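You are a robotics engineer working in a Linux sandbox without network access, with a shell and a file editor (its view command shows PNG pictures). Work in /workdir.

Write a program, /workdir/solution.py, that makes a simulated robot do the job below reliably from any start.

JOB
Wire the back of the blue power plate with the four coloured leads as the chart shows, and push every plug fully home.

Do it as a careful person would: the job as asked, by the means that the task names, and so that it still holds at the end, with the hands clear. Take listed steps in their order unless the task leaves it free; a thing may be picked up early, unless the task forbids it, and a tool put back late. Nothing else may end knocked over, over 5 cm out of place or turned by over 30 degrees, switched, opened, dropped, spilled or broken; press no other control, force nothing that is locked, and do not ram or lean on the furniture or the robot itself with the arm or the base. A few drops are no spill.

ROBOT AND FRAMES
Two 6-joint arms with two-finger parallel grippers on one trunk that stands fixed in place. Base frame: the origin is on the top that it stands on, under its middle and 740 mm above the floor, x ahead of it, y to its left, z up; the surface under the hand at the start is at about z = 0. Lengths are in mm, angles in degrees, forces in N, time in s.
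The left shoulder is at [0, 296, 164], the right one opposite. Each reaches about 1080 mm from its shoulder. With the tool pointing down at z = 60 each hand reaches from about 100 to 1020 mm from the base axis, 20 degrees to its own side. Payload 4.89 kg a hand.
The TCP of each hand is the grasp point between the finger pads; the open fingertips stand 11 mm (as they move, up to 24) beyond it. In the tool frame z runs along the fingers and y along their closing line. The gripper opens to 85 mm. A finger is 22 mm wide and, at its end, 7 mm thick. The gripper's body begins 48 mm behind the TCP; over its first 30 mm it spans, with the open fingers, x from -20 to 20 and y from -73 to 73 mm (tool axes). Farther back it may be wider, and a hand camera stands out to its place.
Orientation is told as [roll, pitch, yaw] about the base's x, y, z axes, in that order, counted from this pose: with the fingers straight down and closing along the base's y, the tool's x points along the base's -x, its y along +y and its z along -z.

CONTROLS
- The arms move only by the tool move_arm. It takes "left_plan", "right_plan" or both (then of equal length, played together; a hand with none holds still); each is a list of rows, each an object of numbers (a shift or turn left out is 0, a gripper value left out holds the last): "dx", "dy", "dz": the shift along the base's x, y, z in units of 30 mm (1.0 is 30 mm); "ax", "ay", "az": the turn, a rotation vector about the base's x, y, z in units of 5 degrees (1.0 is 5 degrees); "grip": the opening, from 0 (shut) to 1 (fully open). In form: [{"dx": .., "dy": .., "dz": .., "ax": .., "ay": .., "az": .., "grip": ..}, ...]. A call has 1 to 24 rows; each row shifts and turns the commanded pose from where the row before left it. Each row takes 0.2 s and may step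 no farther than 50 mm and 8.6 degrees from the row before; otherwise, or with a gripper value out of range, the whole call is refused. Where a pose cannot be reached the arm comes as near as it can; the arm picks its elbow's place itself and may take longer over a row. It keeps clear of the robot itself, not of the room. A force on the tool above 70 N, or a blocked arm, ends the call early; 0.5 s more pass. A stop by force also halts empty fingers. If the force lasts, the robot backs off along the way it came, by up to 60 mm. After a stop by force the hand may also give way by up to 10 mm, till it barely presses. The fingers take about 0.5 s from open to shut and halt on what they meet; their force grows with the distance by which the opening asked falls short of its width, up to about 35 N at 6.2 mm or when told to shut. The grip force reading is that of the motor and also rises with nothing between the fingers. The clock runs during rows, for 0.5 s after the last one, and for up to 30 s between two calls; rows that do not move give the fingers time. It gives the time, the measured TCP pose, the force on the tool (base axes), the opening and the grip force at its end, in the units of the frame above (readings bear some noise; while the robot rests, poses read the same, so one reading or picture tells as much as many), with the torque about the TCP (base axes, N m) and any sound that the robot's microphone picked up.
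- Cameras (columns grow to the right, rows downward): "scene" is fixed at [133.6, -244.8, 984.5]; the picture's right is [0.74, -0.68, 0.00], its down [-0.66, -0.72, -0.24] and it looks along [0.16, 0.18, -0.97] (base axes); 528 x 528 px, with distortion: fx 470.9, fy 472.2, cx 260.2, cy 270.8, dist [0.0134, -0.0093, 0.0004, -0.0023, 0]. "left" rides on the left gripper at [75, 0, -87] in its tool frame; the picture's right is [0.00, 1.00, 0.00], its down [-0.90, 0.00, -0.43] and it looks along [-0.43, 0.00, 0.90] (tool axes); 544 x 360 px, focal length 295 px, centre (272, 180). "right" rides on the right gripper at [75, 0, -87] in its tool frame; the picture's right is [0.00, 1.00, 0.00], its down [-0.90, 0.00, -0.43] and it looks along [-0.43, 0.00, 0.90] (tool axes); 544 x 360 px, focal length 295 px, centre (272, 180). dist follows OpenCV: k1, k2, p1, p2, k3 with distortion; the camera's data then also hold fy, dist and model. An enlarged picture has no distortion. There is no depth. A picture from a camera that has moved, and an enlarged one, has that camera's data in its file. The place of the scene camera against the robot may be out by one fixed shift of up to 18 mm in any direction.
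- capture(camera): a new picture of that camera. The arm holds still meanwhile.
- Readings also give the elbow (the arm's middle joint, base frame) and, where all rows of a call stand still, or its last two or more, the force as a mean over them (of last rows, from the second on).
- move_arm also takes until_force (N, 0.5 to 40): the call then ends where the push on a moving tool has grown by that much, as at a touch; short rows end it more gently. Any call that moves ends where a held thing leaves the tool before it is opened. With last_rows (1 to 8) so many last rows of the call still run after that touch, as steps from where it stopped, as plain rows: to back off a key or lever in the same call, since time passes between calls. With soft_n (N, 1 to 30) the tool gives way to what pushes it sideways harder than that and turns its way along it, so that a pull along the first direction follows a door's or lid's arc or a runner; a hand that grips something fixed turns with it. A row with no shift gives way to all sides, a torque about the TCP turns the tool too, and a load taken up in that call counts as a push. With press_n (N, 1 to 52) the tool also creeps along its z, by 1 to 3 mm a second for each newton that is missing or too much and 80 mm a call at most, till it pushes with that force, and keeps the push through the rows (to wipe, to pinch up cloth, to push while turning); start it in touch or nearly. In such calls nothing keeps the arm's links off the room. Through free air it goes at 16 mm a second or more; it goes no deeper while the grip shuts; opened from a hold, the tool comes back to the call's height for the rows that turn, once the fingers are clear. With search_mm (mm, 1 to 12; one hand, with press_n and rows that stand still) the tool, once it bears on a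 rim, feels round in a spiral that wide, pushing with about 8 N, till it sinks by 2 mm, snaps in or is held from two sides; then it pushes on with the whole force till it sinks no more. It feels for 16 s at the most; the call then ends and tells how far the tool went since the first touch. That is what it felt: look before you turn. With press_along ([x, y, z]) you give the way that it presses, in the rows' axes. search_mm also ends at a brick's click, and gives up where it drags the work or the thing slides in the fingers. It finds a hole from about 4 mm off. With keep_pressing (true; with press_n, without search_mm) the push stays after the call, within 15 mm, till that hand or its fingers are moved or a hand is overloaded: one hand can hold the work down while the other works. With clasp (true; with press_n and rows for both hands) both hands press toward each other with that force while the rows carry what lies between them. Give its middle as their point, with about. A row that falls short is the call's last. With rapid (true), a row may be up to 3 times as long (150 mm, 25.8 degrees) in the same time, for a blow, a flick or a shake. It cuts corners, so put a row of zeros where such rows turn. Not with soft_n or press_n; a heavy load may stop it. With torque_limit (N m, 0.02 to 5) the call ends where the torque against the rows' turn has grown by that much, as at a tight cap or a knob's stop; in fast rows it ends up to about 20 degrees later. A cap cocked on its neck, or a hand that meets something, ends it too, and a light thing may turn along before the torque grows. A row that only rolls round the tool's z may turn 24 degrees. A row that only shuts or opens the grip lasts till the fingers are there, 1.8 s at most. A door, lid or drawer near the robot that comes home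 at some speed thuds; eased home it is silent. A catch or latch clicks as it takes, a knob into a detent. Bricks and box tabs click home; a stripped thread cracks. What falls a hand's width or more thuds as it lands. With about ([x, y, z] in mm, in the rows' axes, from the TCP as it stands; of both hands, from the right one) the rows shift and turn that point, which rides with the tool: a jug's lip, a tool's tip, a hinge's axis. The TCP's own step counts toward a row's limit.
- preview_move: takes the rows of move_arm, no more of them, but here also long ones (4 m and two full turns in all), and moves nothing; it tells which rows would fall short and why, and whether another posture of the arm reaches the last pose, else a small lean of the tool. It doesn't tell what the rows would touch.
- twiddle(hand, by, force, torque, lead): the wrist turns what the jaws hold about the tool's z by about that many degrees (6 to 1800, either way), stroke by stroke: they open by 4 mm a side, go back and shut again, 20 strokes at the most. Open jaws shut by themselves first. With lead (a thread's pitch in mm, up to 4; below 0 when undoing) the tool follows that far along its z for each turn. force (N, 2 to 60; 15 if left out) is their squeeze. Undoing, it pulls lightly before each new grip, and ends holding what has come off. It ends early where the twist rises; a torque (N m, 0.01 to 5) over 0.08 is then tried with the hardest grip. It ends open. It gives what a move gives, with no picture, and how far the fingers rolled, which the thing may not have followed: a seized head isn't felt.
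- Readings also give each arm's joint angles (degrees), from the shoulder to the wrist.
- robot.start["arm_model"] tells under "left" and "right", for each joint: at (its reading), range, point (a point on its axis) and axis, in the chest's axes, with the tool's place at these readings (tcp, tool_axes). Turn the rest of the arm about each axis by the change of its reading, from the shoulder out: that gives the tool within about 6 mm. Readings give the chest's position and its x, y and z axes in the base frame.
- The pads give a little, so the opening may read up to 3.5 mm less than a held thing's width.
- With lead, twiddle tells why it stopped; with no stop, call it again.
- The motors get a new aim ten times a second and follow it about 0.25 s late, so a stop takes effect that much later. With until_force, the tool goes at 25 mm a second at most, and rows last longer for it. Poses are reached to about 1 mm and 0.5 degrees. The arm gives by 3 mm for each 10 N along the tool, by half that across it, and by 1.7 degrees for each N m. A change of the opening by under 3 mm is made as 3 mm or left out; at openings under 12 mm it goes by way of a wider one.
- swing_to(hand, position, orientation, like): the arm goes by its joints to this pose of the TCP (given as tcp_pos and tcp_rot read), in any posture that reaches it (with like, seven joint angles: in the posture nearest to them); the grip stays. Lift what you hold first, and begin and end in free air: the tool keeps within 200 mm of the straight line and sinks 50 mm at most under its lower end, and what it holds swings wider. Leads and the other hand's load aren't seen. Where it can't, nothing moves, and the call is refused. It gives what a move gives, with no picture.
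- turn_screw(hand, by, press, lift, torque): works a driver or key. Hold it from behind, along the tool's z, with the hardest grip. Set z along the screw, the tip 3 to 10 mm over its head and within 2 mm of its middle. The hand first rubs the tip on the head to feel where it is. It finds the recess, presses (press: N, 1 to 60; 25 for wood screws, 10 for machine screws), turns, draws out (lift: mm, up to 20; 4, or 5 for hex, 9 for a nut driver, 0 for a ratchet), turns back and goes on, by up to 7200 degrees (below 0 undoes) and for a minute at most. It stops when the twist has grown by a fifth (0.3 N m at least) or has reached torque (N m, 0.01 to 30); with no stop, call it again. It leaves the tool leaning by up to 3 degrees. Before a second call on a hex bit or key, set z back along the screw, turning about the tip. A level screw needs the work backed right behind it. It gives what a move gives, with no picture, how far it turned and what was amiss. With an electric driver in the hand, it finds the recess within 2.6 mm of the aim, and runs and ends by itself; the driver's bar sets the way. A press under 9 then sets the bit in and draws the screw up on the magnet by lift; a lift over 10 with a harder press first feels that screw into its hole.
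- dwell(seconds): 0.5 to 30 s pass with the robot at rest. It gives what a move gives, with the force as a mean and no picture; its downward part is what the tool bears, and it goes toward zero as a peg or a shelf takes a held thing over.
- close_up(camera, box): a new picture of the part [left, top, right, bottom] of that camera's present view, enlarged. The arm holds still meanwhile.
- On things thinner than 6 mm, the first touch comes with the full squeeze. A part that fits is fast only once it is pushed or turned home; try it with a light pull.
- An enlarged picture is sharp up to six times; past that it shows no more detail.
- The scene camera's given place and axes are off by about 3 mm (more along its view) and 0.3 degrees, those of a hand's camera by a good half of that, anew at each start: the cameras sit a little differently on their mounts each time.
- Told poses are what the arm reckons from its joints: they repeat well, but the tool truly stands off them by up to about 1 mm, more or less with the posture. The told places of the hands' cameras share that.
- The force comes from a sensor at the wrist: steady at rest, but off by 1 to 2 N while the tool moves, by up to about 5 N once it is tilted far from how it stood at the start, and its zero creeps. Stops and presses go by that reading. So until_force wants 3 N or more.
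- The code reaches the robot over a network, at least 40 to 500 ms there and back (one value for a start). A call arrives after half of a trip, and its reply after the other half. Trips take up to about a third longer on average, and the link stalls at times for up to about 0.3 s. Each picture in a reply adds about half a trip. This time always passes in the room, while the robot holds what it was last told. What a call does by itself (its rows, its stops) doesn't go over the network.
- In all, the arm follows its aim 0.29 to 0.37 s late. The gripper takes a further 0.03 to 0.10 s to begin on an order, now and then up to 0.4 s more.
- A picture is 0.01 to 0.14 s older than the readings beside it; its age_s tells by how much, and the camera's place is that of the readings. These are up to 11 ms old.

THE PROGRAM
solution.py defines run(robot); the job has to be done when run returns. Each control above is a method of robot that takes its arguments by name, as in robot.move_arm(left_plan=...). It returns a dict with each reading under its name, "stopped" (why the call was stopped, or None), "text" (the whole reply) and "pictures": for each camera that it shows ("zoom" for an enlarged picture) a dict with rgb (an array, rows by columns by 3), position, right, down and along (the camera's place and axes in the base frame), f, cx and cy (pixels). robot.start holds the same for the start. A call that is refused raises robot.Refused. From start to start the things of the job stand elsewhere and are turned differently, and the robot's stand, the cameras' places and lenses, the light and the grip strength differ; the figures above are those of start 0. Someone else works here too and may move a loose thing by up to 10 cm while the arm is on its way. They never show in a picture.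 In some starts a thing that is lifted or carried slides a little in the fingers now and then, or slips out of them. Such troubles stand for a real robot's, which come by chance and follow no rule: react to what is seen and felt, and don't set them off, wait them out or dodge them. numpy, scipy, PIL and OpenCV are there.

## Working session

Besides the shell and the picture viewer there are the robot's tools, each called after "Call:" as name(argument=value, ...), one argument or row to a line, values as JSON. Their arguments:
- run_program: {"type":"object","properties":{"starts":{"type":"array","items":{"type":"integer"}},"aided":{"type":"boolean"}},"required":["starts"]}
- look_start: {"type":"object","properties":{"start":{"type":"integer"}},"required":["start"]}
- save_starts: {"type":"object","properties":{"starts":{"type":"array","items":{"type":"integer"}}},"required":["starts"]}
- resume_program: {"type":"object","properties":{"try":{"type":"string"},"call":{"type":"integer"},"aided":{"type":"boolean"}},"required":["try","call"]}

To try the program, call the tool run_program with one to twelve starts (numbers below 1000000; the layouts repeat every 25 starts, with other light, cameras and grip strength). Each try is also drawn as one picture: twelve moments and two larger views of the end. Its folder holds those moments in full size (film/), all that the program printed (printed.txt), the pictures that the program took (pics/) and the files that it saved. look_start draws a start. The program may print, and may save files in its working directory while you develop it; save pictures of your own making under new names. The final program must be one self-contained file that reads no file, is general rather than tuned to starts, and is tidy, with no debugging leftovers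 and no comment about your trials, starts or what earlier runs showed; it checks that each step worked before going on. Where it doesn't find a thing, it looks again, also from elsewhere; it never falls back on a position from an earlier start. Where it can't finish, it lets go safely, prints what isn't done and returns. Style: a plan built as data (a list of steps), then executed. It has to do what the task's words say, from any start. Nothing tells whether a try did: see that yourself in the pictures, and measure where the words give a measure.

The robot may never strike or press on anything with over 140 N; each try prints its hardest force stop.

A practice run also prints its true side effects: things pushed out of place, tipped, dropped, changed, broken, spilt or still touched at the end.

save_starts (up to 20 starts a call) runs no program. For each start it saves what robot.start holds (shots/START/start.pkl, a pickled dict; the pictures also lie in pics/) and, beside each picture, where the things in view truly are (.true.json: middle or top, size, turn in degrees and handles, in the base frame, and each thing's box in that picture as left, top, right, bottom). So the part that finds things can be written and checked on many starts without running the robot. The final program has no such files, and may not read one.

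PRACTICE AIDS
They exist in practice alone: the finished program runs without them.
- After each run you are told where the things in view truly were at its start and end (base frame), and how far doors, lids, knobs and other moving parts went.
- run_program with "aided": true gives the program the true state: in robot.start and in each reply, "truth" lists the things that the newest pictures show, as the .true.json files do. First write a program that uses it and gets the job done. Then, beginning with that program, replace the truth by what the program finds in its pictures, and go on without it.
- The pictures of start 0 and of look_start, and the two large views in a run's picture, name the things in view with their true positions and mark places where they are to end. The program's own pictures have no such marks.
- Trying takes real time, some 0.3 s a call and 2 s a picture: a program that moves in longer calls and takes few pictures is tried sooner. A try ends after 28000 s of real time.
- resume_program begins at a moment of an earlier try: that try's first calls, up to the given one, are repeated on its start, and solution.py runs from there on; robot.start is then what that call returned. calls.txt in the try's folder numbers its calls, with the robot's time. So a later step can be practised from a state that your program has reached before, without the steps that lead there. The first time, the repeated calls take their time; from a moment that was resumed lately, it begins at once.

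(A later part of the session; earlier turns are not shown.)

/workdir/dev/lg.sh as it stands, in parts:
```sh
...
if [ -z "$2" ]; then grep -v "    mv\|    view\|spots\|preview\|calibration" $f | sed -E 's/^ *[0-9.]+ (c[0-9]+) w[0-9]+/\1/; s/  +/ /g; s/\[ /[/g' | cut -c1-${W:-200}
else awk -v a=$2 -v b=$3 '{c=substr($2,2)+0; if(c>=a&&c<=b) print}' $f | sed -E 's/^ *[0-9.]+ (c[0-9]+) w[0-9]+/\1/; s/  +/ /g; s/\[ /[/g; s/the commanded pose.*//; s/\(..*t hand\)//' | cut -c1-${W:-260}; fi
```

```bash
cd /workdir/dev; cat m87_choose.py
```

```text
# ---------------------------------------------------------------- choosing what to do

EASY_REACH = 900.0          # how far from its base an arm reaches with the fingers straight down


class Planner(Bench):
    """Weighs the ways to handle a lead, and moves nothing."""

    def __init__(self, robot):
        super().__init__(robot)
        self.attempts = []          # the pinches that were tried for the plug in work
        self.laid = []              # where that plug has been laid down so far
        self.caught = set()         # the leads that have been caught on something

    def next_terminals(self, colour):
        """Where a lead's next plug may go.

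        A terminal that one arm hardly reaches comes first, while the lead is loose.
        If that arm gets to neither, the nearer one does, so that the other plug stays within its reach.
        """
        spans = {name: max(distance(apply(self.plate, TERMINALS[name]), hand.arm.base) for hand in self.hands)
                 for name in self.free_terminals(colour)}
        if min(spans.values()) > EASY_REACH + 20:
            return [min(spans, key=spans.get)]
        return [max(spans, key=spans.get)] if max(spans.values()) > EASY_REACH else list(spans)

    def leash(self, colour, tcp, plug):
        """How far from its seated plug a lead may be carried if it is pinched at this pose."""
        anchor = self.anchor(colour)
        if anchor is None:
            return np.inf
        rest = 0 if plug is None else lead_length(colour) - 30 - 1.3 * distance(apply(tcp, 20 * UP), plug.position)
        return max(rest, distance(apply(tcp, 20 * UP), anchor[:3, 3]))

    def spin_at_rest(self, colour, frame):
        anchor = self.anchor(colour)
        return None if anchor is None else easy_spin(frame, anchor)

    def stretches_by(self, plug, length, whole=False):
        """A plug's pin, pieces of its cord up to this far from the plug, and if asked the whole plug."""
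        own, pin, body = self.cords_of([plug.colour], [plug.frame]), apply(plug.frame, PIN_LINE), apply(plug.frame, PLUG_CORE)
        line = trace_cord(own, plug.frame, length)
        own = np.vstack([own, line[cdist(line, own).min(axis=1, initial=99) > 3]])
        return ([Stretch(0, pin, (8, 9.5, 5, 2), 5.5, PINCH_SETTINGS, own, body)]
                + [cord_stretch(2.5 + k / 6, line[k:k + 8], np.vstack([own, pin[::2]]), body) for k in range(1, len(line) - 7, 2)]
                + [Stretch(3, apply(plug.frame, middle), (0, -4, 4, -8), 5.5, [(opening, 0, 0)], own[::4], NO_POINTS)
                   for middle, opening in WHOLE_PLUG if whole])

    def stretches_near(self, colour, place):
        """Pieces of a lead's cord around a place."""
        own, stretches = self.cords_of([colour], self.seated.values()), []
        for point in own[np.linalg.norm(own - place, axis=1) < 70]:
            near = own[np.linalg.norm(own - point, axis=1) < 12]
            middle = near.mean(axis=0)
            _, spread, axes = np.linalg.svd((near - middle) / np.sqrt(len(near)))
            if len(near) > 4 and spread[0] > 5 and spread[1] < 1.6 and all(distance(middle, other.line[4]) > 12 for other in stretches):
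                stretches.append(cord_stretch(distance(point, place) / 30, middle + np.outer(np.linspace(-10, 10, 8), axes[0]), own))
        return stretches

    def pinch_cost(self, colour):
        """A function that rates a pose of the fingers on a lead for the other cords there, and for having failed before."""
        others = self.other_cords(colour)

        def cost(tcp, opening):
            repeats = sum(1 + (np.trace(pinch.tcp[:3, :3].T @ tcp[:3, :3]) > 2.7) for pinch in self.attempts
                          if distance(apply(pinch.tcp, 20 * UP), apply(tcp, 20 * UP)) < 15)
            return 2 * cord_price(tcp, opening, others) + 1.2 * repeats

        return cost

    def pinches_of(self, colour, stretches, plug=None, to_pass_on=False):
        self.mind_plugs(but=plug and plug.position)
        return list_pinches(self.room, self.hands, stretches, self.pinch_cost(colour), plug if to_pass_on else None)

    def seats_for(self, hand, grip, colour):
        """The seats that a hand can bring a plug to with this grip, the best first."""
        cords = self.other_cords(colour)

        def surcharge(_, seat):
            tcp = seat @ grip.tool
            return (max(self.room.strain(hand, place, RELEASE_OPENING) for place in (shifted(tcp, -2 * UP), tcp @ pose(-STANDOFF * UP)))
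                    + 0.7 * cord_price(tcp, RELEASE_OPENING, cords))

        options = [(price, terminal, seat) for terminal in self.next_terminals(colour)
                   for price, seat in list_seats(self.plate, terminal, self.seated)]
        return [Seat(price, terminal, seat, hand.arm.yaw(seat @ grip.tool), self.spin_at_rest(colour, seat))
                for price, terminal, seat in by_price(options, surcharge)]

    def takers(self, colour, limits=(0, 0.2, 0.8)):
        """The hands that can seat a lead's next plug with a grip within the first of these price limits that will do."""
        for limit in limits:
            hands = [hand for hand in self.hands if any(self.seats_for(hand, grip, colour) for grip in GRIPS if grip.price <= limit)]
            if hands:
                return hands
        return []

    def meeting_spots(self, colour, origin):
        """Places where a plug may change hands: (price, place). A loose lead hangs free there."""
        anchor, terminal, spots = self.anchor(colour), self.next_terminals(colour)[0], []
        for u, v in itertools.product(range(-300, 201, 50), (-150, -110, -55, 0, 55, 110)):
            spot = apply(self.plate, (u, v, lead_length(colour) + HANGING if anchor is None else 150))
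            cramp = sum(4 * ramp(distance(spot[:2], hand.arm.base[:2]), 300, 200) for hand in self.hands)
            if anchor is None:
                spots.append((cramp + distance(spot[:2], (420, 0)) / 200 + distance(spot, origin) / 300 + self.room.height(spot) / 40, spot))
            elif distance(spot, anchor[:3, 3]) < lead_length(colour) - 50:
                way = distance(spot, origin) + distance((u, v, 150), TERMINALS[terminal])
                spots.append((cramp + way / 150 + max(0, 110 - v * cord_side(terminal)) / 70, spot))
        chosen = []
        for price, spot in by_price(spots):
            if all(distance(spot, other) > (130 if anchor is None else 70) for _, other in chosen):
                chosen.append((price, spot))
        return chosen[:10]

    def plan_meeting(self, giver, start, held, colour, spin):
        """The best way for a giver at this pose to hold out a plug that sits like this in its hand; or None."""
        taker, frame, room, options = giver.partner, start @ held, self.room, []
        spots, yaw = self.meeting_spots(colour, frame[:3, 3]), giver.arm.yaw(start)
        for grip in itertools.islice(fitting_grips(held), 4):
            seats = self.seats_for(taker, grip, colour)
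            options += [(grip.price + seat.price + price + extra, grip, pose(spot, rotation @ frame[:3, :3]), seats)
                        for seat in seats[:1] for price, rotation in meeting_turns(start, frame @ grip.tool) for extra, spot in spots]

        def surcharge(grip, goal, seats):
            giving, taking = goal @ inverse(held), goal @ grip.tool
            price = np.inf if taker.arm.joints(taking) is None else room.strain(giver, giving, RELEASE_OPENING)
            if price < np.inf:
                with room.standing(giver, giving, CORD_WIDTH):
                    for back in (0, 2 * STANDOFF):
                        price += 0 if price == np.inf else room.strain(taker, taking @ pose(-back * UP), GRIP_OPENING, 0) / 2
            if price < np.inf:
                swing, onset = giver.arm.yaw(giving) - yaw, taker.arm.yaw(taking)
                price += (min(seat.price + turning_price(seat, onset, spin + swing) for seat in seats) - seats[0].price
                          + abs(swing) / 300 + room.strain(giver, giving @ pose(-2 * STANDOFF * UP), RELEASE_OPENING) / 2)
            return price

        for price, grip, goal, _ in itertools.islice(by_price(options, surcharge, 1.0), 12):
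            path = carry_path(room, giver, start, goal @ inverse(held), CORD_WIDTH, self.lifts(colour, start[:3, 3]))
            if path is not None:
                return Meeting(price, grip, goal, spin + giver.arm.yaw(path[-1]) - yaw, path)
        return None

    def lifts(self, colour, place):
        """Detours that peel a loose lead off the bench from this place. One that has been caught is drawn out lengthwise."""
        length = lead_length(colour)
        if self.anchor(colour) is not None or place[2] > length:
            return [[]]
        far = max([place, *self.spots[colour]], key=lambda spot: distance(spot, place))
        parts = (-0.7, -0.5, -0.3, 0) if colour in self.caught else (0.9, 0.5, 0)
        spots = [(place + part * (far - place))[:2] for part in parts]
        return [[(*spot, z) for z in (0.75 * length, length + HANGING)] for spot in spots
                if all(distance(spot, hand.arm.base[:2]) > 215 for hand in self.hands)] + [[]]

    def free_spots(self, colour, cost):
        """Places on the bench where a plug can be laid and taken up again, the best first. cost(places) rates their use."""
        spots = apply(self.plate, lattice(range(-280, 341, 20), range(-230, 181, 15), [6]).reshape(-1, 3))
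        room_around = self.room.height(spots, ndimage.distance_transform_edt(self.room.ground < 3) * self.room.CELL)
        prices = (cost(spots) + 3 * ramp(room_around, 65, 25)
                  + 3 * ramp(cdist(spots, self.other_cords(colour)).min(axis=1, initial=99), 55, 10))
        for place in self.laid:
            prices += 2 * ramp(np.linalg.norm(spots - place, axis=1), 80, 30)
        givers = [taker.partner for taker in self.takers(colour)] or self.hands
        prices += np.maximum(0, cdist(spots, [giver.arm.base for giver in givers]).min(axis=1) - EASY_REACH) / 8

        def access(spot):
            prices = [min(8, *(lean / 20 + sum(self.room.strain(giver, pose(spot + z * UP, leaning(giver, spot, lean, yaw)), 22) for z in (30, 140))
                               for lean in (0, 25) for yaw in (0, 120, 240))) for giver in givers]
            return min(prices) + max(prices) / 8

        return (spot for _, spot in by_price(zip(prices[room_around > 24], spots[room_around > 24]), access))

    def paying_out(self, hand, start, end, colour, way):
        """A path on which a hand carries a loose lead hanging free, sets its far plug down that way, and pays it out to this pose."""
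        length = lead_length(colour)

        def cost(spots):
            offsets = (spots - end[:3, 3]) * (1, 1, 0)
            spans = np.linalg.norm(offsets, axis=1)
            return np.abs(spans - 0.7 * length) / 45 + np.maximum(0, spans + 40 - length) / 6 + 5 * (1 - unit(offsets) @ way)

        for spot in itertools.islice(self.free_spots(colour, cost), 80):
            for axes in (end[:3, :3], upright(end)[:3, :3]):
                descent = [pose([*spot[:2], z], axes) for z in (length + HANGING, length - 20)] + [shifted(end, 25 * UP), end]
                if self.room.strain(hand, descent[1], PLUG_WIDTH) < np.inf and self.room.passable(hand, descent[::-1], PLUG_WIDTH):
                    path = carry_path(self.room, hand, start, descent[0], PLUG_WIDTH, self.lifts(colour, start[:3, 3]))
                    if path is not None:
                        note("park", apply(inverse(self.plate), spot).round())  #D
                        return path + descent[1:]
        return carry_path(self.room, hand, start, end, PLUG_WIDTH)

    def plan_delivery(self, taker, start, grip, colour, spin):
        """The best way to a seat for a plug that a taker at this pose holds; or None."""
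        yaw, anchor = taker.arm.yaw(start), self.anchor(colour)
        for seat in sorted(self.seats_for(taker, grip, colour), key=lambda seat: seat.price + turning_price(seat, yaw, spin))[:8]:
            end, side = shifted(seat.frame @ grip.tool, HOVER * UP), cord_side(seat.terminal)
            if anchor is None:
                slack = apply(self.plate, (np.mean([TERMINALS[name][0] for name in WIRING[colour]]), 150 * side, 0))
                path = self.paying_out(taker, start, end, colour, heading(bearing(slack - end[:3, 3])))
            else:
                aside = [apply(self.plate, (TERMINALS[seat.terminal][0], side * v, 115)) for v in (150, 115, 80)]
                detours = [[point] for point in aside if distance(point, anchor[:3, 3]) < lead_length(colour) - 45]
                path = carry_path(self.room, taker, start, end, PLUG_WIDTH, detours + [[]])
            if path is not None:
                if anchor is not None: note("twist", round(spin + seat.yaw - yaw - seat.spin))  #D
                return Delivery(taker, grip, seat.terminal, seat.frame, path)
        return None

    def plan_laying(self, hand, start, colour, leash):
        """A path on which a hand at this pose lays what it holds of a lead where it can be taken well; or None."""
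        anchor, yaw = self.anchor(colour), hand.arm.yaw(start)
        centre = (self.plate if anchor is None else anchor)[:3, 3]

        def cost(spots):
            spans = np.linalg.norm(spots - centre, axis=1)
            prices = np.abs(spans - min(leash, 180)) / 60 + np.linalg.norm(spots - start[:3, 3], axis=1) / 250
            astray = ramp(apply(inverse(self.plate), spots)[:, 1] * cord_side(WIRING[colour][0]), 60, -60)
            return np.where(spans < leash, prices + (0 if anchor is None else 4) * astray, np.inf)

        def ends_at(spot):
            wanted = yaw + wrap(bearing(spot - centre) - bearing(start[:3, 3] - centre))
            ends = [pose(spot + (finger_reach(0) + 10) * UP, turn(swing * UP) @ upright(start)[:3, :3]) for swing in range(0, 360, 45)]
            ends = [end for end in ends if self.room.strain(hand, end, RELEASE_OPENING) < np.inf]
            return sorted(ends, key=lambda end: abs(hand.arm.yaw(end) - wanted))[:2]

        for end in itertools.islice(itertools.chain.from_iterable(map(ends_at, self.free_spots(colour, cost))), 60):
            inward = np.copysign(1, (centre - end[:3, 3]) @ self.plate[:3, 0]) * self.plate[:3, 0]
            path = (self.paying_out(hand, start, end, colour, inward) if anchor is None
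                    else carry_path(self.room, hand, start, end, PLUG_WIDTH))
            if path is not None:
                return path
        return None

    def plan_tug(self, hand, colour, snag, way):
        """The lowest pose to which a hand can pull a lead this way from a snag, with its tail clear of the clutter; or None."""
        for rise, extra, swing in itertools.product(range(30, 81, 10), (90, 45, 0), (0, 30, -30, 60, -60)):
            run, height = (lead_length(colour) + extra) * heading(rise)[:2]
            goal = pose(snag + run * way + height * UP, turn(swing * UP) @ upright(hand.aim)[:3, :3])
            below = goal[:3, 3] + lattice(range(-30, 31, 15), range(-30, 31, 15), [0]).reshape(-1, 3)
            x, y, _ = apply(inverse(self.chart), below).T
            bare = (self.room.height(below) < 20) | ((np.abs(x) < CHART_HALF_WIDTH + 25) & (y > -30))
            if bare.all() and self.room.passable(hand, [hand.aim, raised(hand.aim, 120), goal], PLUG_WIDTH):
                return goal
        return None

    def lead_in_way(self, colour):
        """Another lead whose loose plug lies where this lead's next plug has to go; or None."""
        if self.takers(colour, (0,)):
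            return None
        holes = [apply(self.plate, TERMINALS[name]) for name in self.next_terminals(colour)]
        return next((other for other, spots in self.spots.items() for spot in spots[:len(self.free_terminals(other))]
                     if other != colour and any(distance(spot, hole) < 40 for hole in holes)), None)

    def faces_free(self, plug):
        """Whether a plug's own cord keeps away from its broad faces."""
        x, y, z = apply(inverse(plug.frame), self.cords_of([plug.colour], [plug.frame])).T
        return not np.any((np.hypot(x, y) < 20) & (y < 5) & (np.abs(z) > 4.5) & (np.abs(z) < 12))

    def choose_grip(self, plugs):
        """The best way for a taker to grip one of these plugs where it stands, pin downward: (plug, pinch, delivery), or None."""
        for plug in filter(self.faces_free, plugs):
            self.mind_plugs(but=plug.position)
            cost, own = self.pinch_cost(plug.colour), self.cords_of([plug.colour], [plug.frame])

            def surcharge(hand, tcp, opening, _):
                return (max(self.room.strain(hand, place, opening) for place in (shifted(tcp, UP), tcp @ pose(-STANDOFF * UP)))
                        + cost(tcp, opening) + cord_price(tcp, opening, own))

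            options = [(grip.price + extra + 4 * ramp(plug.score, 0.75, 0.5), hand, plug.frame @ grip.tool, opening, grip)
                       for hand, grip, (opening, extra) in itertools.product(self.hands, GRIPS, ((GRIP_OPENING, 0), (RELEASE_OPENING, 1)))
                       if (plug.frame @ grip.tool)[2, 2] < -0.6]
            for price, *pinch, grip in itertools.islice(by_price(options, surcharge), 8):
                delivery = price < 7 and self.plan_delivery(*pinch[:2], grip, plug.colour, self.spin_at_rest(plug.colour, plug.frame) or 0)
                if delivery:
                    return plug, Pinch(price, *pinch), delivery
        return None

    def choose_pinch(self, plugs):
        """The best way to go on with one of these plugs: (plug, pinch, meeting), or None. With no meeting it is first laid elsewhere."""
        options = [(pinch.price + 4 * ramp(plug.score, 0.75, 0.5), plug, pinch)
                   for plug in plugs for pinch in self.pinches_of(plug.colour, self.stretches_by(plug, 65), plug, True)]
        best, choice = 35, None
        for price, plug, pinch in by_price(options):
            if price + 3 < best:
                self.mind_plugs(but=plug.position)
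                meeting = self.plan_meeting(pinch.hand, pinch.tcp, once_pinched(inverse(pinch.tcp) @ plug.frame), plug.colour,
                                            self.spin_at_rest(plug.colour, plug.frame) or 0)
                if meeting is not None and price + meeting.price < best:
                    best, choice = price + meeting.price, (plug, pinch, meeting)
        if choice is None or choice[1].price > 7.5 + 2 * len(self.laid):
            for price, plug, pinch in by_price((pinch.price, plug, pinch) for plug in plugs
                                               for pinch in self.pinches_of(plug.colour, self.stretches_by(plug, 120, whole=True), plug)):
                self.mind_plugs(but=plug.position)
                if ((choice is None or price < choice[1].price - 2)
                        and self.plan_laying(pinch.hand, pinch.tcp, plug.colour, self.leash(plug.colour, pinch.tcp, plug))):
                    return plug, pinch, None
        return choice

    def handy_places(self, colour):
        """Points on a lead's cord, first those that lie in the open and far from its seated plug."""
        own, anchor = self.cords_of([colour], self.seated.values()), self.anchor(colour)
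        spans = np.linalg.norm(own - (self.plate if anchor is None else anchor)[:3, 3], axis=1)
        prices = 6 * ramp(spans, 300, 400) if anchor is None else 4 * ramp(spans, 160, 40) + 9 * (spans > lead_length(colour))
        prices += 3 * ramp(np.sum(cdist(own, own) < 60, axis=1), 35, 10)
        prices += sum(self.room.height(own + 20 * heading(angle)) > own[:, 2] for angle in range(0, 360, 60))
        for pinch in self.attempts:
            prices += 2 * ramp(np.linalg.norm(own - pinch.tcp[:3, 3], axis=1), 80, 30)
        while prices.min(initial=np.inf) < np.inf:
            place = own[prices.argmin()]
            prices[np.linalg.norm(own - place, axis=1) < 70] = np.inf
            yield place
```

```bash
cd /workdir/runs; grep -h -c "press_n': 46" */log.txt | paste -sd+ | bc; grep -B1 -A2 "press_n': 46.*stopped" */log.txt | cut -c1-330 | sed 's/press_along.: .0, 0, -1.//; s/the commanded pose.*//' | head -70; ls 037_start310 | grep -v "^v[0-9]\|^state"
```

```text
031_start213/log.txt-1024.9 c495 w1575    mv r 5 {'press_n': 18, '} [287.3, -201.8, 92.8] [0.1, 0.3, 120.0] F [-2.3, -3.2, 16.9] [-0.16, 0.16, -0.01] o 0.0
031_start213/log.txt:1026.3 c496 w1579    mv r 5 {'press_n': 46, '} [288.2, -201.7, 93.8] [0.1, 0.3, 120.1] F [-1.2, -0.4, 3.4] [0.0, 0.03, -0.02] o 0.0 stopped in row 3 (right hand): the force on the tool passed its limit at 73 N (the readings are from after the stop); 
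031_start213/log.txt-1027.9 c497 w1582    mv r 3  [287.9, -202.1, 152.2] [0.1, 0.3, 120.1] F [0.0, -0.7, -0.9] [0.1, 0.01, -0.03] o 0.0
031_start213/log.txt-1027.9 c497 w1582 pressed socket N 2.3 2.1
bench.pkl
calls.txt
film
film.png
log.txt
pics
plugs.pkl
printed.txt
solution.py
unders.pklbash: bc: command not found
```

```bash
cd /workdir/dev; grep -n "PUSH_SHIFTS\|^STANDOFF\|^RELEASE_OPENING\|^GRIP_OPENING\|^HOVER\|^SKIM\|^REMEDIES\|^BODY\|^PLUG_BOXES\|^PIN_TIP\|^PLUG_WIDTH" m*.py | head -20; python3 lg.py '037_start310' | cut -c1-400; python3 lg.py '037_start342' | cut -c1-400; python3 lg.py '037_start298' | cut -c1-600
```

```text
m4_plug.py:6:BODY = np.array([9.0, 7.0, 6.0])            # half sizes
m4_plug.py:7:PIN_TIP = np.array([19.0, 0.0, 0.0])
m81_plan.py:15:GRIP_OPENING, RELEASE_OPENING = 23.0, 19.0
m81_plan.py:19:STANDOFF = 50.0             # how far the fingers come and go along their own length
m81_plan.py:20:HOVER = 26.0                # how far over its seat a plug is checked before it goes in
m81_plan.py:21:SKIM = 11.3                 # how far over its seat a plug's pin just clears the terminal
m81_plan.py:22:REMEDIES = ["unwind", "sweep out", "unwind", "sweep across", "sweep out"]       # for a cord under a plug, in this order
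m81_plan.py:24:PUSH_SHIFTS = [(0, (0, 0, 0)), (1.5, (9, 0, 0)), (1.5, (-9, 0, 0)), (2, (0, 5, 0)), (2, (0, -5, 0))]       # price, fingers off centre
m81_plan.py:25:PLUG_BOXES = [(-BODY - 1, BODY + 1), ((BOOT_X - 3, 7, -3.5), (BOOT_X + 3, 15, 3.5))]
m90_job.py:286:        poses = [(price, pose(top, turn(yaw * UP) @ TOOL_DOWN) @ pose(shift)) for yaw in range(0, 360, 30) for price, shift in PUSH_SHIFTS]
037_start310 
c33 MAP THE BENCH: 
c52 YELLOW1: ex24:0.87(295,-68,5) ex27:0.82(274,-187,8) P(-80,130) {R p0.4 [296 -69] PIN22 t16 LAY} o3.9 P(-80,130) !c106 laid right [-140. 130. 40.] 3.9 
c108 YELLOW1: ex40:0.84(-173,176,7) ex43:0.81(-94,160,6) {L p2.3 [-94 160] PIN-22 t3 m7.5 [-300 110] s-15} o3.9(dz2) held47:0.73 P(-80,100) s-15 socketL135 ins(1,1,0)S pr-0.1 
c206 YELLOW2: ex63:0.71(-75,92,6) {L p6.6 [-75 93] cord-28 t5 m8.5 [-50 55] s30} o1.7 held67:0.82[-6,-1,-3,3,-24,-10] s45 switchOUT-60 ins(1,-0,-0)S pr-0.3  pr-0.3  pr0.0 
c304 BLACK1: ex83:0.76(63,103,6) ex86:0.78(291,-14,5) P(-80,130) {R p0.0 [291 -15] PIN22 t2 LAY} o3.9 P(-80,130) !c359 laid right [-140. 130. 40.] 3.9 
c361 BLACK1: ex99:0.78(-102,98,8)~ ex102:0.68(-120,143,7)~ {L p0.0 [-120 144] PIN22 t1 m5.0 [-300 110] s15} o3.9 bp106:0.79[-3,0,-1,-3,1,1] P(-160,115) s15 socketN-135 ins(1,-0,-3)S pr-0.3 
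c452 BLACK2: ex120:0.64(-160,59,6) ex123:0.76(-160,59,5) {R p7.3 [-160 59] PIN-23 t23 o14 m9.0 [-100 55] s15} o3.9 held127:0.77 TW92 held130:0.74 s30 inletN-75 NRr U134/1:r0.00 ins(1,-0,-1)S pr-0.3  pr-0.4  pr0.0 
c565 RED1: ex144:0.75(-156,-72,5) ex147:0.73(-285,-51,5) {L p3.3 [-285 -52] PIN22 t4 m4.8 [-300 55] s-15} o3.9 P(-140,130) s-15 switchIN75 ins(0,-0,1)S pr-0.2 
c655 RED2: ex165:0.74(-137,162,5) {R p7.0 [-137 163] cord34 t2 m4.9 [-100 110] s0} o2.5 held169:0.86[-3,1,-3,-2,49,10] held172:0.83[4,1,-2,9,-5,8] TW-103 s0 inletL90 NRr U176/1:r0.00 ins(-0,-0,1)S pr-0.4(+1.9)  pr-0.4  pr-0.2 
c752 GREEN1: PV NRr ex186:0.68(-66,-122,6) ex189:0.72(-285,51,5) {L p6.2 [-286 51] cord-25 t12 m7.4 [-300 55] s30} o2.0 held193:0.78[-9,5,-7,33,45,-16] P(-140,130) s45 socketE150 ins(-1,-1,2)S pr-0.1(+3.0) 
c857 GREEN2: ex209:0.63(-188,149,6) ex212:0.90(-188,149,6) {L p2.4 [-189 149] PIN22 t15 o14 m7.6 [-150 110] s0} o3.9 TW106 s0 inletE45 ins(1,-1,-0)S pr-0.2  pr-0.2  pr-0.1 
c957 LOOK THE PLATE OVER:  pr-0.3  pr-0.1  pr1.7 !seen224:0.73,z0.4 !c996 straightening stopped U228/3:b0.68 !c1010 unwind -30.0 ins(0,-0,1)S pr-0.2 !c1031 the plug stood proud  pr-0.1  pr-0.3  pr3.1 !seen235:0.72,z0.7  pr-0.2  pr-0.3  pr-0.1 
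c1069 LOOK THE PLATE OVER:  pr-0.3  pr-0.1 
c1088 LOOK THE PLATE OVER: 
c1097 DRAW THE HANDS CLEAR:
037_start342 
c33 MAP THE BENCH: 
c51 YELLOW1: ex24:0.76(269,-138,6) ex27:0.76(254,-204,6) {R p0.0 [254 -205] PIN22 t4 m12.6 [-300 55] s-15} o4.0 P(-180,-65) s-30 switchOUT150 ins(0,1,-0)S pr-1.3 
c140 YELLOW2: ex45:0.66(-198,-64,11)~ {L p1.3 [-199 -64] PIN22 t23 m9.4 [-100 55] s15} o4.0 TW138 s0 socketL-105 <c200 rce': 9 12.0 right hand out of reach, approached as far as the arm can: row 22 (row 22: the arm would meet the robot's> <c204 rce': 9 12.0  2 : changed> !c206 laid right [-83. 42. 151.] 12.0 !c208 the lead is caught 
c208 YELLOW2: ex59:0.69(-133,51,21)~ {R p3.9 [-133 51] DIRECT! t42 o19 s-15} o12.0 socketL-75 <c252 rce': 9 12.0  1 : changed> <c254 rce': 9 12.0  1 : changed> !c255 laid right [-149. 58. 45.] 12.0 !c257 the lead is caught 
c257 YELLOW2: ex72:0.68(-133,51,20)~ {R p6.8 [-133 51] DIRECT! t41 o23 s-15} o12.0 socketL-75 <c301 rce': 9 12.0  1 : changed> !c303 laid right [-100. 100. 40.] 12.0 !c305 the lead is caught 
c305 YELLOW2: ex85:0.62(-105,82,11)~ ex88:0.77(-105,82,11)~ {R p0.7 [-106 82] DIRECT! t32 o23 s-30} o12.0 socketL-60 ins(-1,-1,-1)S pr-1.4  pr-1.4  pr-1.3 
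c390 BLACK1: ex105:0.66(132,122,7) ex108:0.75(75,126,5) P(-140,115) {R p0.0 [75 127] PIN22 t1 LAY} o4.0 P(-140,115) !c444 laid right [-240. 100. 40.] 4.0 
c446 BLACK1: ex121:0.69(-230,93,11)~ ex124:0.62(-90,148,8)~ ex127:0.87(-89,148,9)~ P(-160,130) {R p2.5 [-231 94] DIRECT! t33 o23 s45} o12.0 socketN-105 ins(2,0,-2)S pr-1.1 
c531 BLACK2: ex144:0.64(-138,71,8)~ ex147:0.83(-137,71,8)~ {L p3.6 [-138 72] PIN22 t5 LAY} o4.0 <c587 rce': 9 0.0  2 : the held thing left the tool> !c587 laid left [-129. 91. 68.] 0.0 
c589 BLACK2: ex160:0.58(-134,69,9)~ ex163:0.74(-134,69,9)~ {R p10.7 [-135 69] cord1 t41 o36 LAY} o21.6 !c646 laid right [240. -110. 40.] 21.6 
c648 BLACK2: ex176:0.78(250,-99,4) {R p0.2 [250 -100] PIN22 t1 m10.9 [-0 55] s-15} o4.0 TW254 s-15 inletN-120 NRr U182/1:r0.00 ins(-3,1,-4)S pr-3.5(+11.0) !c720 the plug is not in its terminal 
c720 BLACK2: ex192:0.35(-114,31,48)~ ex195:0.36(-36,-28,37)~ ex198:0.36(-116,17,49)~ {R p2.7 [-21 -86] TUG0 t18 LAY} o2.0 !c792 laid right [180. -95. 40.] 2.0 
c794 BLACK2: ex213:0.58(100,-73,6) ex216:0.82(100,-73,6) {R p8.5 [101 -73] cord19 t12 o14 m7.5 [-0 55] s15} <c845 rce': 7 14.0  3 : changed> o2.4(dz6) <c847 rce': 9 2.0  13 : changed> <c849 rce': 9 2.0  5 : changed> !c850 laid right [124. -85. 45.] 2.0 !c852 the lead is caught  ex229:0.45(130,18,25)~ ex232:0.49(132,19,27)~ ex235:0.66(90,-28,60)~ {R p10.4 [91 -28] cord-24 t29 m8.9 [-100 55] s45} o2
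c1169 RED1: ex312:0.80(-48,113,4) ex315:0.69(-207,-92,6) {L p3.9 [-207 -92] PIN22 t0 o14 m5.5 [-300 55] s-15} o4.0 P(-140,115) s0 switchIN105 ins(-2,-1,2)S pr-1.1(+1.0) 
c1262 RED2: ex333:0.53(-147,77,7)~ ex336:0.75(-148,76,7)~ {L p5.5 [-148 77] cord41 t14 m6.1 [-100 110] s15} o1.6 held340:0.40[25,3,-18,-53,-20,-24] <c1328 rce': 9 1.6  17 : changed> !c1330 laid left [-156. 106. 129.] 1.6 !c1332 the plug that is held out is not in sight 
c1332 RED2: ex352:0.40(-95,40,35)~ ex355:0.47(127,23,25)~ ex358:0.50(128,22,27)~ ex361:0.41(-75,9,44)~ {R p1.9 [-165 84] TUG0 t6 LAY} o1.6 !c1414 laid right [-160. 70. 40.] 1.6 
c1416 RED2: ex376:0.54(-145,74,6)~ ex379:0.66(-145,75,7)~ {R p6.9 [-145 75] cord10 t14 m9.8 [-100 110] s15} o2.0 held383:0.71[6,-1,1,-4,23,17] TW94 s15 inletL-15 U387/3:b0.53 !c1502 sweep 50 0 1 U391/3:r0.58 !c1515 sweep 50 -20 1 ins(-0,0,1)S pr-1.3(+1.2)  pr-1.4  pr-1.3 
c1549 GREEN1: ex407:0.65(-20,-137,6) ex410:0.65(-123,102,5) ex413:0.85(-123,102,5) P(-220,100) {R p4.1 [-124 103] cord-4 t5 o28 LAY} o14.0 P(-220,100) !c1613 laid right [-240. 100. 40.] 14.0 
c1615 GREEN1: ex426:0.62(-133,49,30) ex429:0.83(-134,49,29)~ ex432:0.62(-222,95,8)~ ex435:0.84(-221,95,8)~ {L p0.4 [-134 49] PIN22 t18 m4.5 [-300 55] s0} o4.0 P(-160,115) s0 socketE75 ih440:0.41[-1,0,-1,0,0,0] ins(-6,-1,3)S pr-1.6(+3.2) 
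c1725 GREEN2: ex453:0.74(-135,159,4) {R p4.9 [-135 159] cord-4 t6 o36 LAY} o28.8(dz1) !c1770 laid right [-160. 115. 40.] 28.8 
c1772 GREEN2: ex466:0.68(-168,110,5) {L p2.8 [-168 110] PIN-22 t8 m11.5 [-150 110] s-15} o3.6 held470:0.68[1,0,-2,-2,161,72] !c1833 laid left [-140. 100. 40.] 3.6 !c1835 the plug cannot be handed over 
c1835 GREEN2: ex482:0.59(-131,111,13)~ ex485:0.77(-130,111,13)~ {L p1.2 [-131 111] PIN-22 t16 m11.9 [-100 110] s-15} o4.0 held489:0.64 TW120 s-15 inletE45 U493/3:g0.76 !c1927 unwind 90.0 U497/3:b0.42 !c1941 sweep 50 -60 1 ih500:0.41[0,0,0,0,0,0] U501/3:g0.46 !c1954 unwind -45.0 U505/3:g0.45 !c1968 sweep 50 40 -1 U509/3:g0.31 !c1981 sweep 50 0 1 U513/3:g0.46 ins(1,-1,2)S pr0.0(+0.9)  pr1.6 !seen516
c2074 LOOK THE PLATE OVER:  pr-1.5  pr-1.2 
c2093 BLACK2: ex539:0.55(-171,46,11)~ ex542:0.69(-170,47,12)~ {L p7.8 [-171 47] cord32 t30 m7.3 [-0 55] s15} o2.0 held546:0.80[6,4,17,-39,-102,42] held549:0.67[2,-1,3,-14,18,8] !c2172 laid left [-240. -95. 40.] 2.0 !c2174 the plug cannot be handed over 
c2174 BLACK2: ex561:0.66(-200,-105,6)~ TW-359 {R p4.3 [-201 -106] DIRECT! t42 o23 s45} o12.0 socketN-90 ins(-2,1,-2)S pr-1.1(+5.8)  pr-1.5  pr-1.4(+2.4) !seen569:0.63,z0.3 ih572:0.32[0,0,0,0,0,0] ins(-4,1,3)S pr-1.4(+7.3) !c2290 the plug stood proud  pr-1.4(+2.3) !seen576:0.70,z-0.7  pr2.0 !seen579:0.72,z-0.2  pr-1.5(+0.9)  pr-1.4  pr2.8 !seen582:0.70,z0.6 
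c2340 LOOK THE PLATE OVER:  pr-1.4  pr-1.6  pr-1.4 
c2364 LOOK THE PLATE OVER: 
c2373 DRAW THE HANDS CLEAR:
037_start298 
c33 MAP THE BENCH: 
c51 YELLOW1: ex24:0.91(157,117,6) ex27:0.88(263,73,7) {L p1.0 [157 118] PIN-22 t0 m1.9 [-100 110] s0} o4.1 held31:0.80 P(-80,-140) s0 switchOUT-30 ins(-1,-0,1)S pr0.3 
c149 YELLOW2: ex47:0.84(-5,-89,9) {L p6.2 [-5 -90] PIN-23 t2 o14 m5.3 [-50 -110] s0} o4.1 held51:0.82 s30 socketL-90 ins(3,-0,4)S pr0.3(+4.7)  pr0.3  pr0.3 
c248 BLACK1: ex67:0.80(88,-123,6) ex70:0.89(35,107,6) {L p0.7 [36 107] PIN22 t0 m1.7 [-100 110] s0} o4.1 <c304 rce': 9 4.1  17 : changed> <c307 ce': 11 4.1  13 : changed> !c307 tug 70 0 [-248. 145. 182.] [-252. 149. 184.] !c309 tug -70 1 [168. 108. 303.] [168. 108. 303.] <c310 ce': 11 4.1  15 : changed> !c310 tug 70 0 [-227. 145. 188.] [-252. 149. 184.] !c312 tug -70 1 [168. 108. 303.] [168. 108. 303.] <c313 ce': 11 4.1  7 : changed> !c313 tug 35 0 [9. 201. 291.] [-169. 313. 288.] <c315 ce': 11 4.1  6 : changed> !c315 tug -35 0 [102. 184. 297.] [108. 186. 303.] <c317 ce': 11 4.1  4 : changed> 
c328 BLACK1: ex83:0.76(155,160,8)~ ex86:0.29(-110,0,41)~ ex89:0.28(-108,-2,39)~ ex92:0.30(-117,27,38)~ {R p9.3 [156 160] cord48 t23 m8.0 [-100 110] s60} o1.9 <c401 rce': 9 1.9  8 : changed> <c403 ce': 11 1.9  11 : changed> !c403 tug 70 0 [-114. 168. 185.] [-259. 175. 229.] !c405 tug -70 1 [419. 175. 228.] [419. 175. 228.] !c406 tug 70 2 [-259. 175. 229.] [-259. 175. 229.] P(100,130) !c408 laid right [-120. 130. 40.] 1.9 !c410 the lead is caught 
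c410 BLACK1: ex105:0.76(73,110,6) ex108:0.72(-67,132,8)~ {L p0.0 [74 110] PIN22 t1 m3.7 [-100 110] s0} o4.1 P(60,-230) s0 inletN-105 ins(-0,1,2)S pr0.4 
c502 BLACK2: ex126:0.68(4,-222,10)~ {L p1.5 [5 -222] PIN23 t35 m11.4 [-50 -110] s0} o4.1 s0 socketN-135 U132/3:y0.51 !c574 sweep 50 0 1 <c575 rce': 7 11.9  11 : changed> U136/3:y0.77 !c588 sweep 50 0 1 <c589 rce': 7 11.9  11 : changed> U140/3:y0.62 !c603 sweep 50 0 1 <c604 rce': 7 11.9  11 : changed> U144/3:y0.69 !c618 sweep 50 0 -1 <c619 rce': 7 11.9  11 : changed> U148/3:y0.54 !c633 sweep 50 0 1 <c634 rce': 7 11.9  10 : changed> U152/3:y0.41 ins(1,2,4)S pr1.6(+1.2)  pr0.4  pr1.4(+2.3) !seen155:0.76,z2.5 <c685 rce': 3 11.9  11 : changed> !c685 straightened -0.99 U159/3:y0.41 !c700 sweep 50 0 
c906 RED1: ex221:0.92(-230,-115,6) ex224:0.85(-13,-220,8) {L p0.9 [-13 -221] PIN23 t1 m3.0 [-100 110] s0} o4.1 P(40,130) s0 inletL105 ins(-1,0,2)S pr0.3 
c996 RED2: ex242:0.84(-9,162,5) {R p4.4 [-9 163] cord31 t5 m3.8 [0 110] s15} o2.4 held246:0.90[-4,1,0,13,142,2] !c1050 laid right [20. 130. 40.] 2.4 !c1052 the plug cannot be handed over 
c1052 RED2: ex258:0.87(47,123,6) {R p0.0 [47 124] PIN22 t0 m3.2 [0 110] s0} o4.1 s0 switchIN105 ins(-0,0,1)S pr0.3  pr0.2  pr0.3 
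c1139 GREEN1: ex276:0.81(-24,-129,6) ex279:0.85(-195,-52,6) {R p0.6 [-25 -129] PIN22 t2 m3.5 [-100 110] s0} o4.1 bp283:0.86[1,2,0,-4,-1,0] P(-120,130) s0 socketE75 ins(-2,0,3)S pr-0.0 
c1232 GREEN2: ex297:0.73(-96,166,7) {L p3.8 [-96 167] cord-3 t2 o28 LAY} o18.1(dz2) !c1281 laid left [-120. 130. 40.] 18.1 
c1283 GREEN2: ex310:0.73(-128,132,8)~ {L p0.0 [-128 132] PIN22 t2 m4.3 [-100 110] s0} o4.1 s0 inletE45 ins(0,1,1)S pr0.7  pr0.4  pr0.2 
c1375 LOOK THE PLATE OVER:  pr0.2  pr0.5  pr0.3  pr1.6(+1.5) !seen322:0.79,z1.1 <c1422 rce': 3 11.9  9 : changed> !c1422 straightened -2.25 ins(3,1,3)S pr1.2(+3.9) !c1446 the plug stood proud  pr0.8  pr0.6  pr0.7  pr0.4  pr0.4 
c1471 LOOK THE PLATE OVER:  pr0.3  pr0.3  pr0.4 
c1495 LOOK THE PLATE OVER: 
c1504 DRAW THE HANDS CLEAR:
```

```bash
cd /workdir/runs; cat */log.txt | grep -c "press_n': 46"; grep -B1 "passed its limit" 02[5-9]*/log.txt 03*/log.txt | sed 's/press_along.: .0, 0, -1.//; s/the commanded pose.*//; s/(the readings are from after the stop)//' | cut -c1-300 | grep -v start299 | head -60; grep -c "passed its limit" 037_start299/log.txt; cat 035_start285/printed.txt; grep -n "limit" 035_start285/calls.txt | head
```

```text
1400
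026_start155/log.txt-1886.5 c1091 w2980    mv l 5 {'press_n': 46, '} [363.0, 5.0, 92.0] [0.0, -0.2, 0.0] F [-6.9, 4.5, 41.2] [0.13, 0.15, 0.04] o 0.0
026_start155/log.txt:1887.5 c1092 w2983    mv l 3  [363.7, 4.6, 92.8] [-0.1, -0.1, 0.0] F [-0.4, 0.4, 2.3] [0.06, -0.04, 0.02] o 0.0 stopped in row 2 (left hand): the force on the tool passed its limit at 70 N ; 
--
031_start213/log.txt-1024.9 c495 w1575    mv r 5 {'press_n': 18, '} [287.3, -201.8, 92.8] [0.1, 0.3, 120.0] F [-2.3, -3.2, 16.9] [-0.16, 0.16, -0.01] o 0.0
031_start213/log.txt:1026.3 c496 w1579    mv r 5 {'press_n': 46, '} [288.2, -201.7, 93.8] [0.1, 0.3, 120.1] F [-1.2, -0.4, 3.4] [0.0, 0.03, -0.02] o 0.0 stopped in row 3 (right hand): the force on the tool passed its limit at 73 N ; 
--
031_start222/log.txt-1176.9 c673 w1933    mv l 5 {'until_force': 5} [343.1, 17.8, 94.3] [0.0, -0.2, 0.1] F [-0.2, -0.6, 3.3] [0.07, -0.12, 0.0] o 0.0 stopped in row 5 (left hand): the force on the tool changed by as much as was asked; 
031_start222/log.txt:1178.4 c674 w1937    mv l 5 {'press_n': 18, '} [344.0, 16.9, 93.7] [0.0, -0.2, 0.1] F [-0.3, -1.0, 5.0] [0.19, -0.09, -0.02] o 0.0 stopped in row 4 (left hand): the force on the tool passed its limit at 70 N ; 
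--
033_start235/log.txt- 867.1 c479 w1307    mv r 3 {'until_force': 7} [379.6, -372.6, 31.5] [-14.9, -18.5, -160.8] F [1.2, -0.5, 0.3] [0.08, 0.14, -0.01] o 14.5
033_start235/log.txt: 868.1 c480 w1310    mv r 1  [379.4, -373.1, 33.4] [-14.9, -18.4, -160.8] F [1.1, -1.1, 2.8] [0.06, 0.12, -0.02] o 0.0 stopped in row 1 (right hand): the force on the tool passed its limit at 70 N ; 
--
033_start241/log.txt- 475.2 c297 w623    mv l 24 {'until_force': 9} [295.6, -9.1, 236.3] [-0.2, 15.2, -5.1] F [2.4, 0.6, -4.0] [-0.05, -0.21, -0.01] o 4.0 stopped in row 12 (left hand): the force on the tool changed by as much as was asked; 
033_start241/log.txt: 480.9 c298 w635    mv l 24  [505.7, 1.2, 43.6] [0.0, 0.1, -40.7] F [-0.2, 0.6, 0.6] [-0.08, -0.04, 0.0] o 4.0 stopped in row 24 (left hand): the force on the tool passed its limit at 70 N ; 
--
034_start270/log.txt-1082.4 c697 w1523 deliver switch IN 60
034_start270/log.txt:1087.1 c698 w1536    mv r 24 {'until_force': 9} [490.7, 221.3, 121.9] [-8.9, 1.2, 56.0] F [0.7, -0.8, 0.4] [0.08, 0.03, 0.01] o 12.5 stopped in row 5 (right hand): the force on the tool passed its limit at 70 N ; 
--
--
2
```

```bash
cd /workdir/dev; cat > st_force.py <<'E'
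import glob,re,numpy as np
# forces on an empty hand after moves without force watch, and openings while pushing
for d in sorted(glob.glob('/workdir/runs/0[23]*')):
    try: L=open(d+'/log.txt').read().split('\n')
    except: continue
    for i,l in enumerate(L):
        m=re.match(r' *[\d.]+ c(\d+) w\d+ +mv (\w) (\d+) (\{.*?\})? (\[.*?\]) (\[.*?\]) F (\[.*?\]) (\[.*?\]) o ([\d.]+)',l)
        if not m: continue
        F=np.array(eval(m[7])); rot=eval(m[6]); o=float(m[9]); tilt=max(abs(rot[0]),abs(rot[1]))
        if 'start299' in d and int(m[1])>870: break
        if m[4] and "press_n': 46" in m[4] and 0.3<o: print(d[-12:],'c'+m[1],'PUSH with opening',o)
        if not m[4] and int(m[3])>1 and np.linalg.norm(F)>3.8+tilt/25: print(d[-12:],'c'+m[1],m[2],m[3],m[5],m[6],F,o)
E
python3 st_force.py | tail -70
```

```text
021_start104 c345 l 4 [366.5, -25.6, 229.7] [46.8, 43.5, 80.1] [4.3 3.7 0.9] 85.2
021_start118 c704 r 9 [425.0, -47.4, 128.5] [-23.2, 8.6, 19.9] [-3.4  2.8  2.3] 85.1
021_start122 c332 l 7 [289.2, -59.8, 164.0] [-2.5, -1.2, -168.3] [ -1.6  -1.8 -20.1] 18.5
022_start123 c315 l 3 [307.6, -139.4, 72.6] [23.9, -11.3, 15.1] [2.2 4.4 6.7] 2.6
022_start123 c317 l 3 [306.8, -139.4, 72.5] [24.0, -11.4, 15.1] [1.9 5.3 5.2] 2.6
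022_start128 c463 r 5 [376.1, -175.2, 219.8] [0.3, 53.6, -30.0] [-2.6  2.   5. ] 85.3
022_start128 c630 r 5 [374.6, -173.4, 220.2] [0.7, 53.5, -29.4] [-2.9  2.6  4.5] 85.3
022_start128 c633 r 3 [377.1, -76.4, 226.7] [-29.6, 37.5, -42.3] [-3.8  2.1  3.5] 85.3
022_start128 c721 r 5 [375.8, -173.2, 221.8] [0.2, 53.0, -29.5] [-3.2  3.2  4.2] 85.3
022_start128 c724 r 3 [377.6, -76.4, 228.2] [-29.4, 37.4, -42.0] [-4.1  2.4  3. ] 85.3
022_start128 c817 r 5 [373.7, -172.2, 222.0] [0.9, 53.3, -29.2] [-3.3  3.   4. ] 84.7
022_start131 c190 l 9 [335.6, -19.0, 212.7] [-54.9, 24.4, -54.9] [5.5 2.1 2.1] 23.2
022_start131 c192 l 5 [275.3, -39.8, 174.1] [-54.9, 24.4, -54.9] [6.4 2.3 2. ] 23.2
022_start141 c328 l 24 [509.1, 0.6, 39.4] [0.1, -1.8, -40.6] [ 9.7 -5.5 24. ] 4.0
022_start141 c491 r 20 [526.6, 32.2, 27.0] [-0.3, 2.6, 5.0] [1.3 2.  6.9] 4.0
022_start141 c493 r 20 [527.3, 31.4, 26.1] [-0.4, 3.0, 4.5] [1.7 1.5 7. ] 4.0
022_start141 c567 r 20 [526.3, 43.2, 26.7] [0.3, 0.4, 23.9] [0.2 2.4 8.1] 4.0
022_start141 c569 r 20 [527.8, 43.4, 27.1] [0.2, 0.4, 25.0] [2.3 2.1 6.9] 4.0
022_start141 c723 l 20 [504.5, 72.9, 26.4] [-0.7, -0.4, 76.2] [4.2 2.  6.3] 4.0
022_start141 c725 l 20 [505.0, 73.2, 26.3] [-0.5, -0.6, 76.2] [3.4 3.  5.8] 4.0
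022_start141 c1123 l 20 [511.8, 80.2, 27.4] [0.3, -4.4, -26.3] [-3.   3.4  8.8] 4.0
022_start141 c1125 l 19 [514.3, 79.2, 29.1] [0.4, -4.9, -25.4] [-2.6  3.2 12.2] 3.5
022_start141 c1316 l 18 [530.7, 68.2, 46.8] [-0.9, -31.3, 37.9] [-0.1 -0.3  5.5] 4.0
022_start141 c1318 l 16 [530.9, 67.9, 46.7] [-1.5, -32.2, 38.5] [-0.2  0.6  5.8] 4.0
022_start141 c2571 r 15 [583.8, 84.1, 29.5] [-15.5, -13.3, -37.6] [2.1 1.  4.2] 4.0
022_start141 c2573 r 15 [584.6, 84.9, 31.8] [-15.8, -14.0, -37.7] [1.9 0.6 4.3] 4.0
022_start141 c4031 l 5 [449.1, 103.1, 24.3] [0.4, -1.0, 35.7] [ 0.1 -0.2  4.4] 1.2
026_start156 c172 r 3 [462.3, -64.1, 226.2] [-29.8, 37.5, -42.5] [ 0.4 -3.4  4.3] 85.3
026_start156 c197 r 5 [334.8, -111.4, 173.5] [-58.0, 10.6, -100.4] [ 0.2 -4.4  4.8] 22.7
026_start156 c841 r 3 [460.8, -63.6, 225.4] [-29.8, 37.6, -42.5] [ 0.8 -2.4  4.7] 85.3
026_start159 c106 r 19 [343.0, -387.5, 26.5] [0.4, 3.1, -18.7] [ 1.1  1.  11.2] 4.0
026_start166 c288 l 24 [506.7, -0.0, 33.0] [-0.2, 1.5, -41.3] [ 5.8 -7.2 20.2] 4.0
026_start166 c1015 r 7 [398.4, -22.7, 234.6] [0.2, -36.7, 40.7] [-5.3  0.1 -1.3] 18.8
026_start191 c303 r 24 [508.3, 4.6, 43.3] [0.0, -0.3, -33.3] [-1.  -2.  13.8] 4.0
031_start218 c77 r 3 [433.6, -94.1, 226.0] [-30.0, 37.8, -42.9] [-5.4  0.4  0.5] 85.0
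031_start218 c170 r 3 [433.1, -94.5, 225.9] [-30.0, 37.7, -42.6] [-5.7  1.1  0.7] 85.0
031_start218 c209 r 7 [299.8, -203.0, 191.1] [33.0, -54.1, 101.4] [-5.9  1.2 -1.8] 18.7
031_start223 c311 l 8 [450.4, -126.8, 41.8] [-0.3, 4.4, 110.2] [-3.3 -6.2 36.4] 3.8
033_start231 c129 r 5 [458.9, -159.1, 219.5] [0.3, 53.5, -29.9] [-2.9 -4.6 -2.6] 84.9
033_start231 c132 r 3 [460.9, -62.6, 226.1] [-29.5, 37.5, -42.7] [-3.9 -3.6 -0.8] 84.9
033_start231 c542 l 11 [344.2, -172.0, 212.9] [58.1, -4.7, 81.1] [1.6 5.7 2.7] 23.7
033_start231 c544 l 5 [281.9, -159.1, 173.5] [58.1, -4.7, 81.1] [2.3 5.6 3.3] 23.7
033_start231 c947 l 18 [477.0, -203.1, 154.5] [36.7, -16.6, 108.9] [0.9 4.2 3.1] 85.1
033_start231 c1041 l 16 [451.8, 30.4, 155.2] [-37.4, -15.9, -108.1] [1.5 4.3 3.2] 84.9
033_start232 c797 l 9 [349.4, -57.5, 85.7] [0.1, -14.3, 25.8] [  1.1  -5.3 -19.5] 12.0
033_start241 c972 l 2 [367.7, 115.5, 250.9] [0.2, -0.1, -75.9] [ 1.5 -1.9 -3. ] 11.9
033_start246 c77 r 3 [449.0, -159.7, 225.8] [-30.0, 37.7, -42.9] [ 0.1 -4.8  2.4] 85.2
033_start249 c808 r 7 [393.8, -43.8, 168.7] [0.6, 14.1, 33.9] [ 0.1 -9.2 -8.4] 19.5
033_start249 c812 PUSH with opening 1.5
033_start249 c817 PUSH with opening 1.5
033_start249 c822 PUSH with opening 1.5
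037_start288 c398 l 14 [356.6, -87.3, 126.0] [-64.9, 39.2, -25.5] [ 6.5  0.4 -2.8] 85.1
037_start288 c806 l 5 [341.7, -5.4, 227.3] [-29.8, 37.7, 17.2] [ 4.7  1.  -2.4] 85.1
037_start288 c845 l 5 [342.0, -5.6, 227.6] [-29.9, 37.5, 16.9] [ 4.7  0.8 -2.5] 85.1
037_start288 c854 l 5 [342.8, -6.1, 227.3] [-30.1, 37.6, 16.6] [ 4.9  0.8 -2.2] 85.1
037_start299 c853 r 7 [366.0, -57.6, 171.8] [-0.4, 0.0, 33.7] [ 0.8 -2.6 -4. ] 19.2
037_start299 c857 PUSH with opening 1.6
037_start299 c862 PUSH with opening 1.6
037_start299 c865 r 7 [395.4, -207.3, 120.6] [2.4, 0.1, 0.4] [-1.6 36.5  0.3] 2.0
037_start299 c867 PUSH with opening 1.6
037_start299 c868 r 3 [393.5, -203.1, 138.8] [3.5, 0.5, 0.8] [-2.1 27.5 -4.5] 1.6
037_start342 c719 PUSH with opening 12.0
037_start342 c2269 r 8 [311.3, -608.7, 88.7] [0.2, -14.7, 22.7] [ -0.4   3.3 -16.4] 12.0
```

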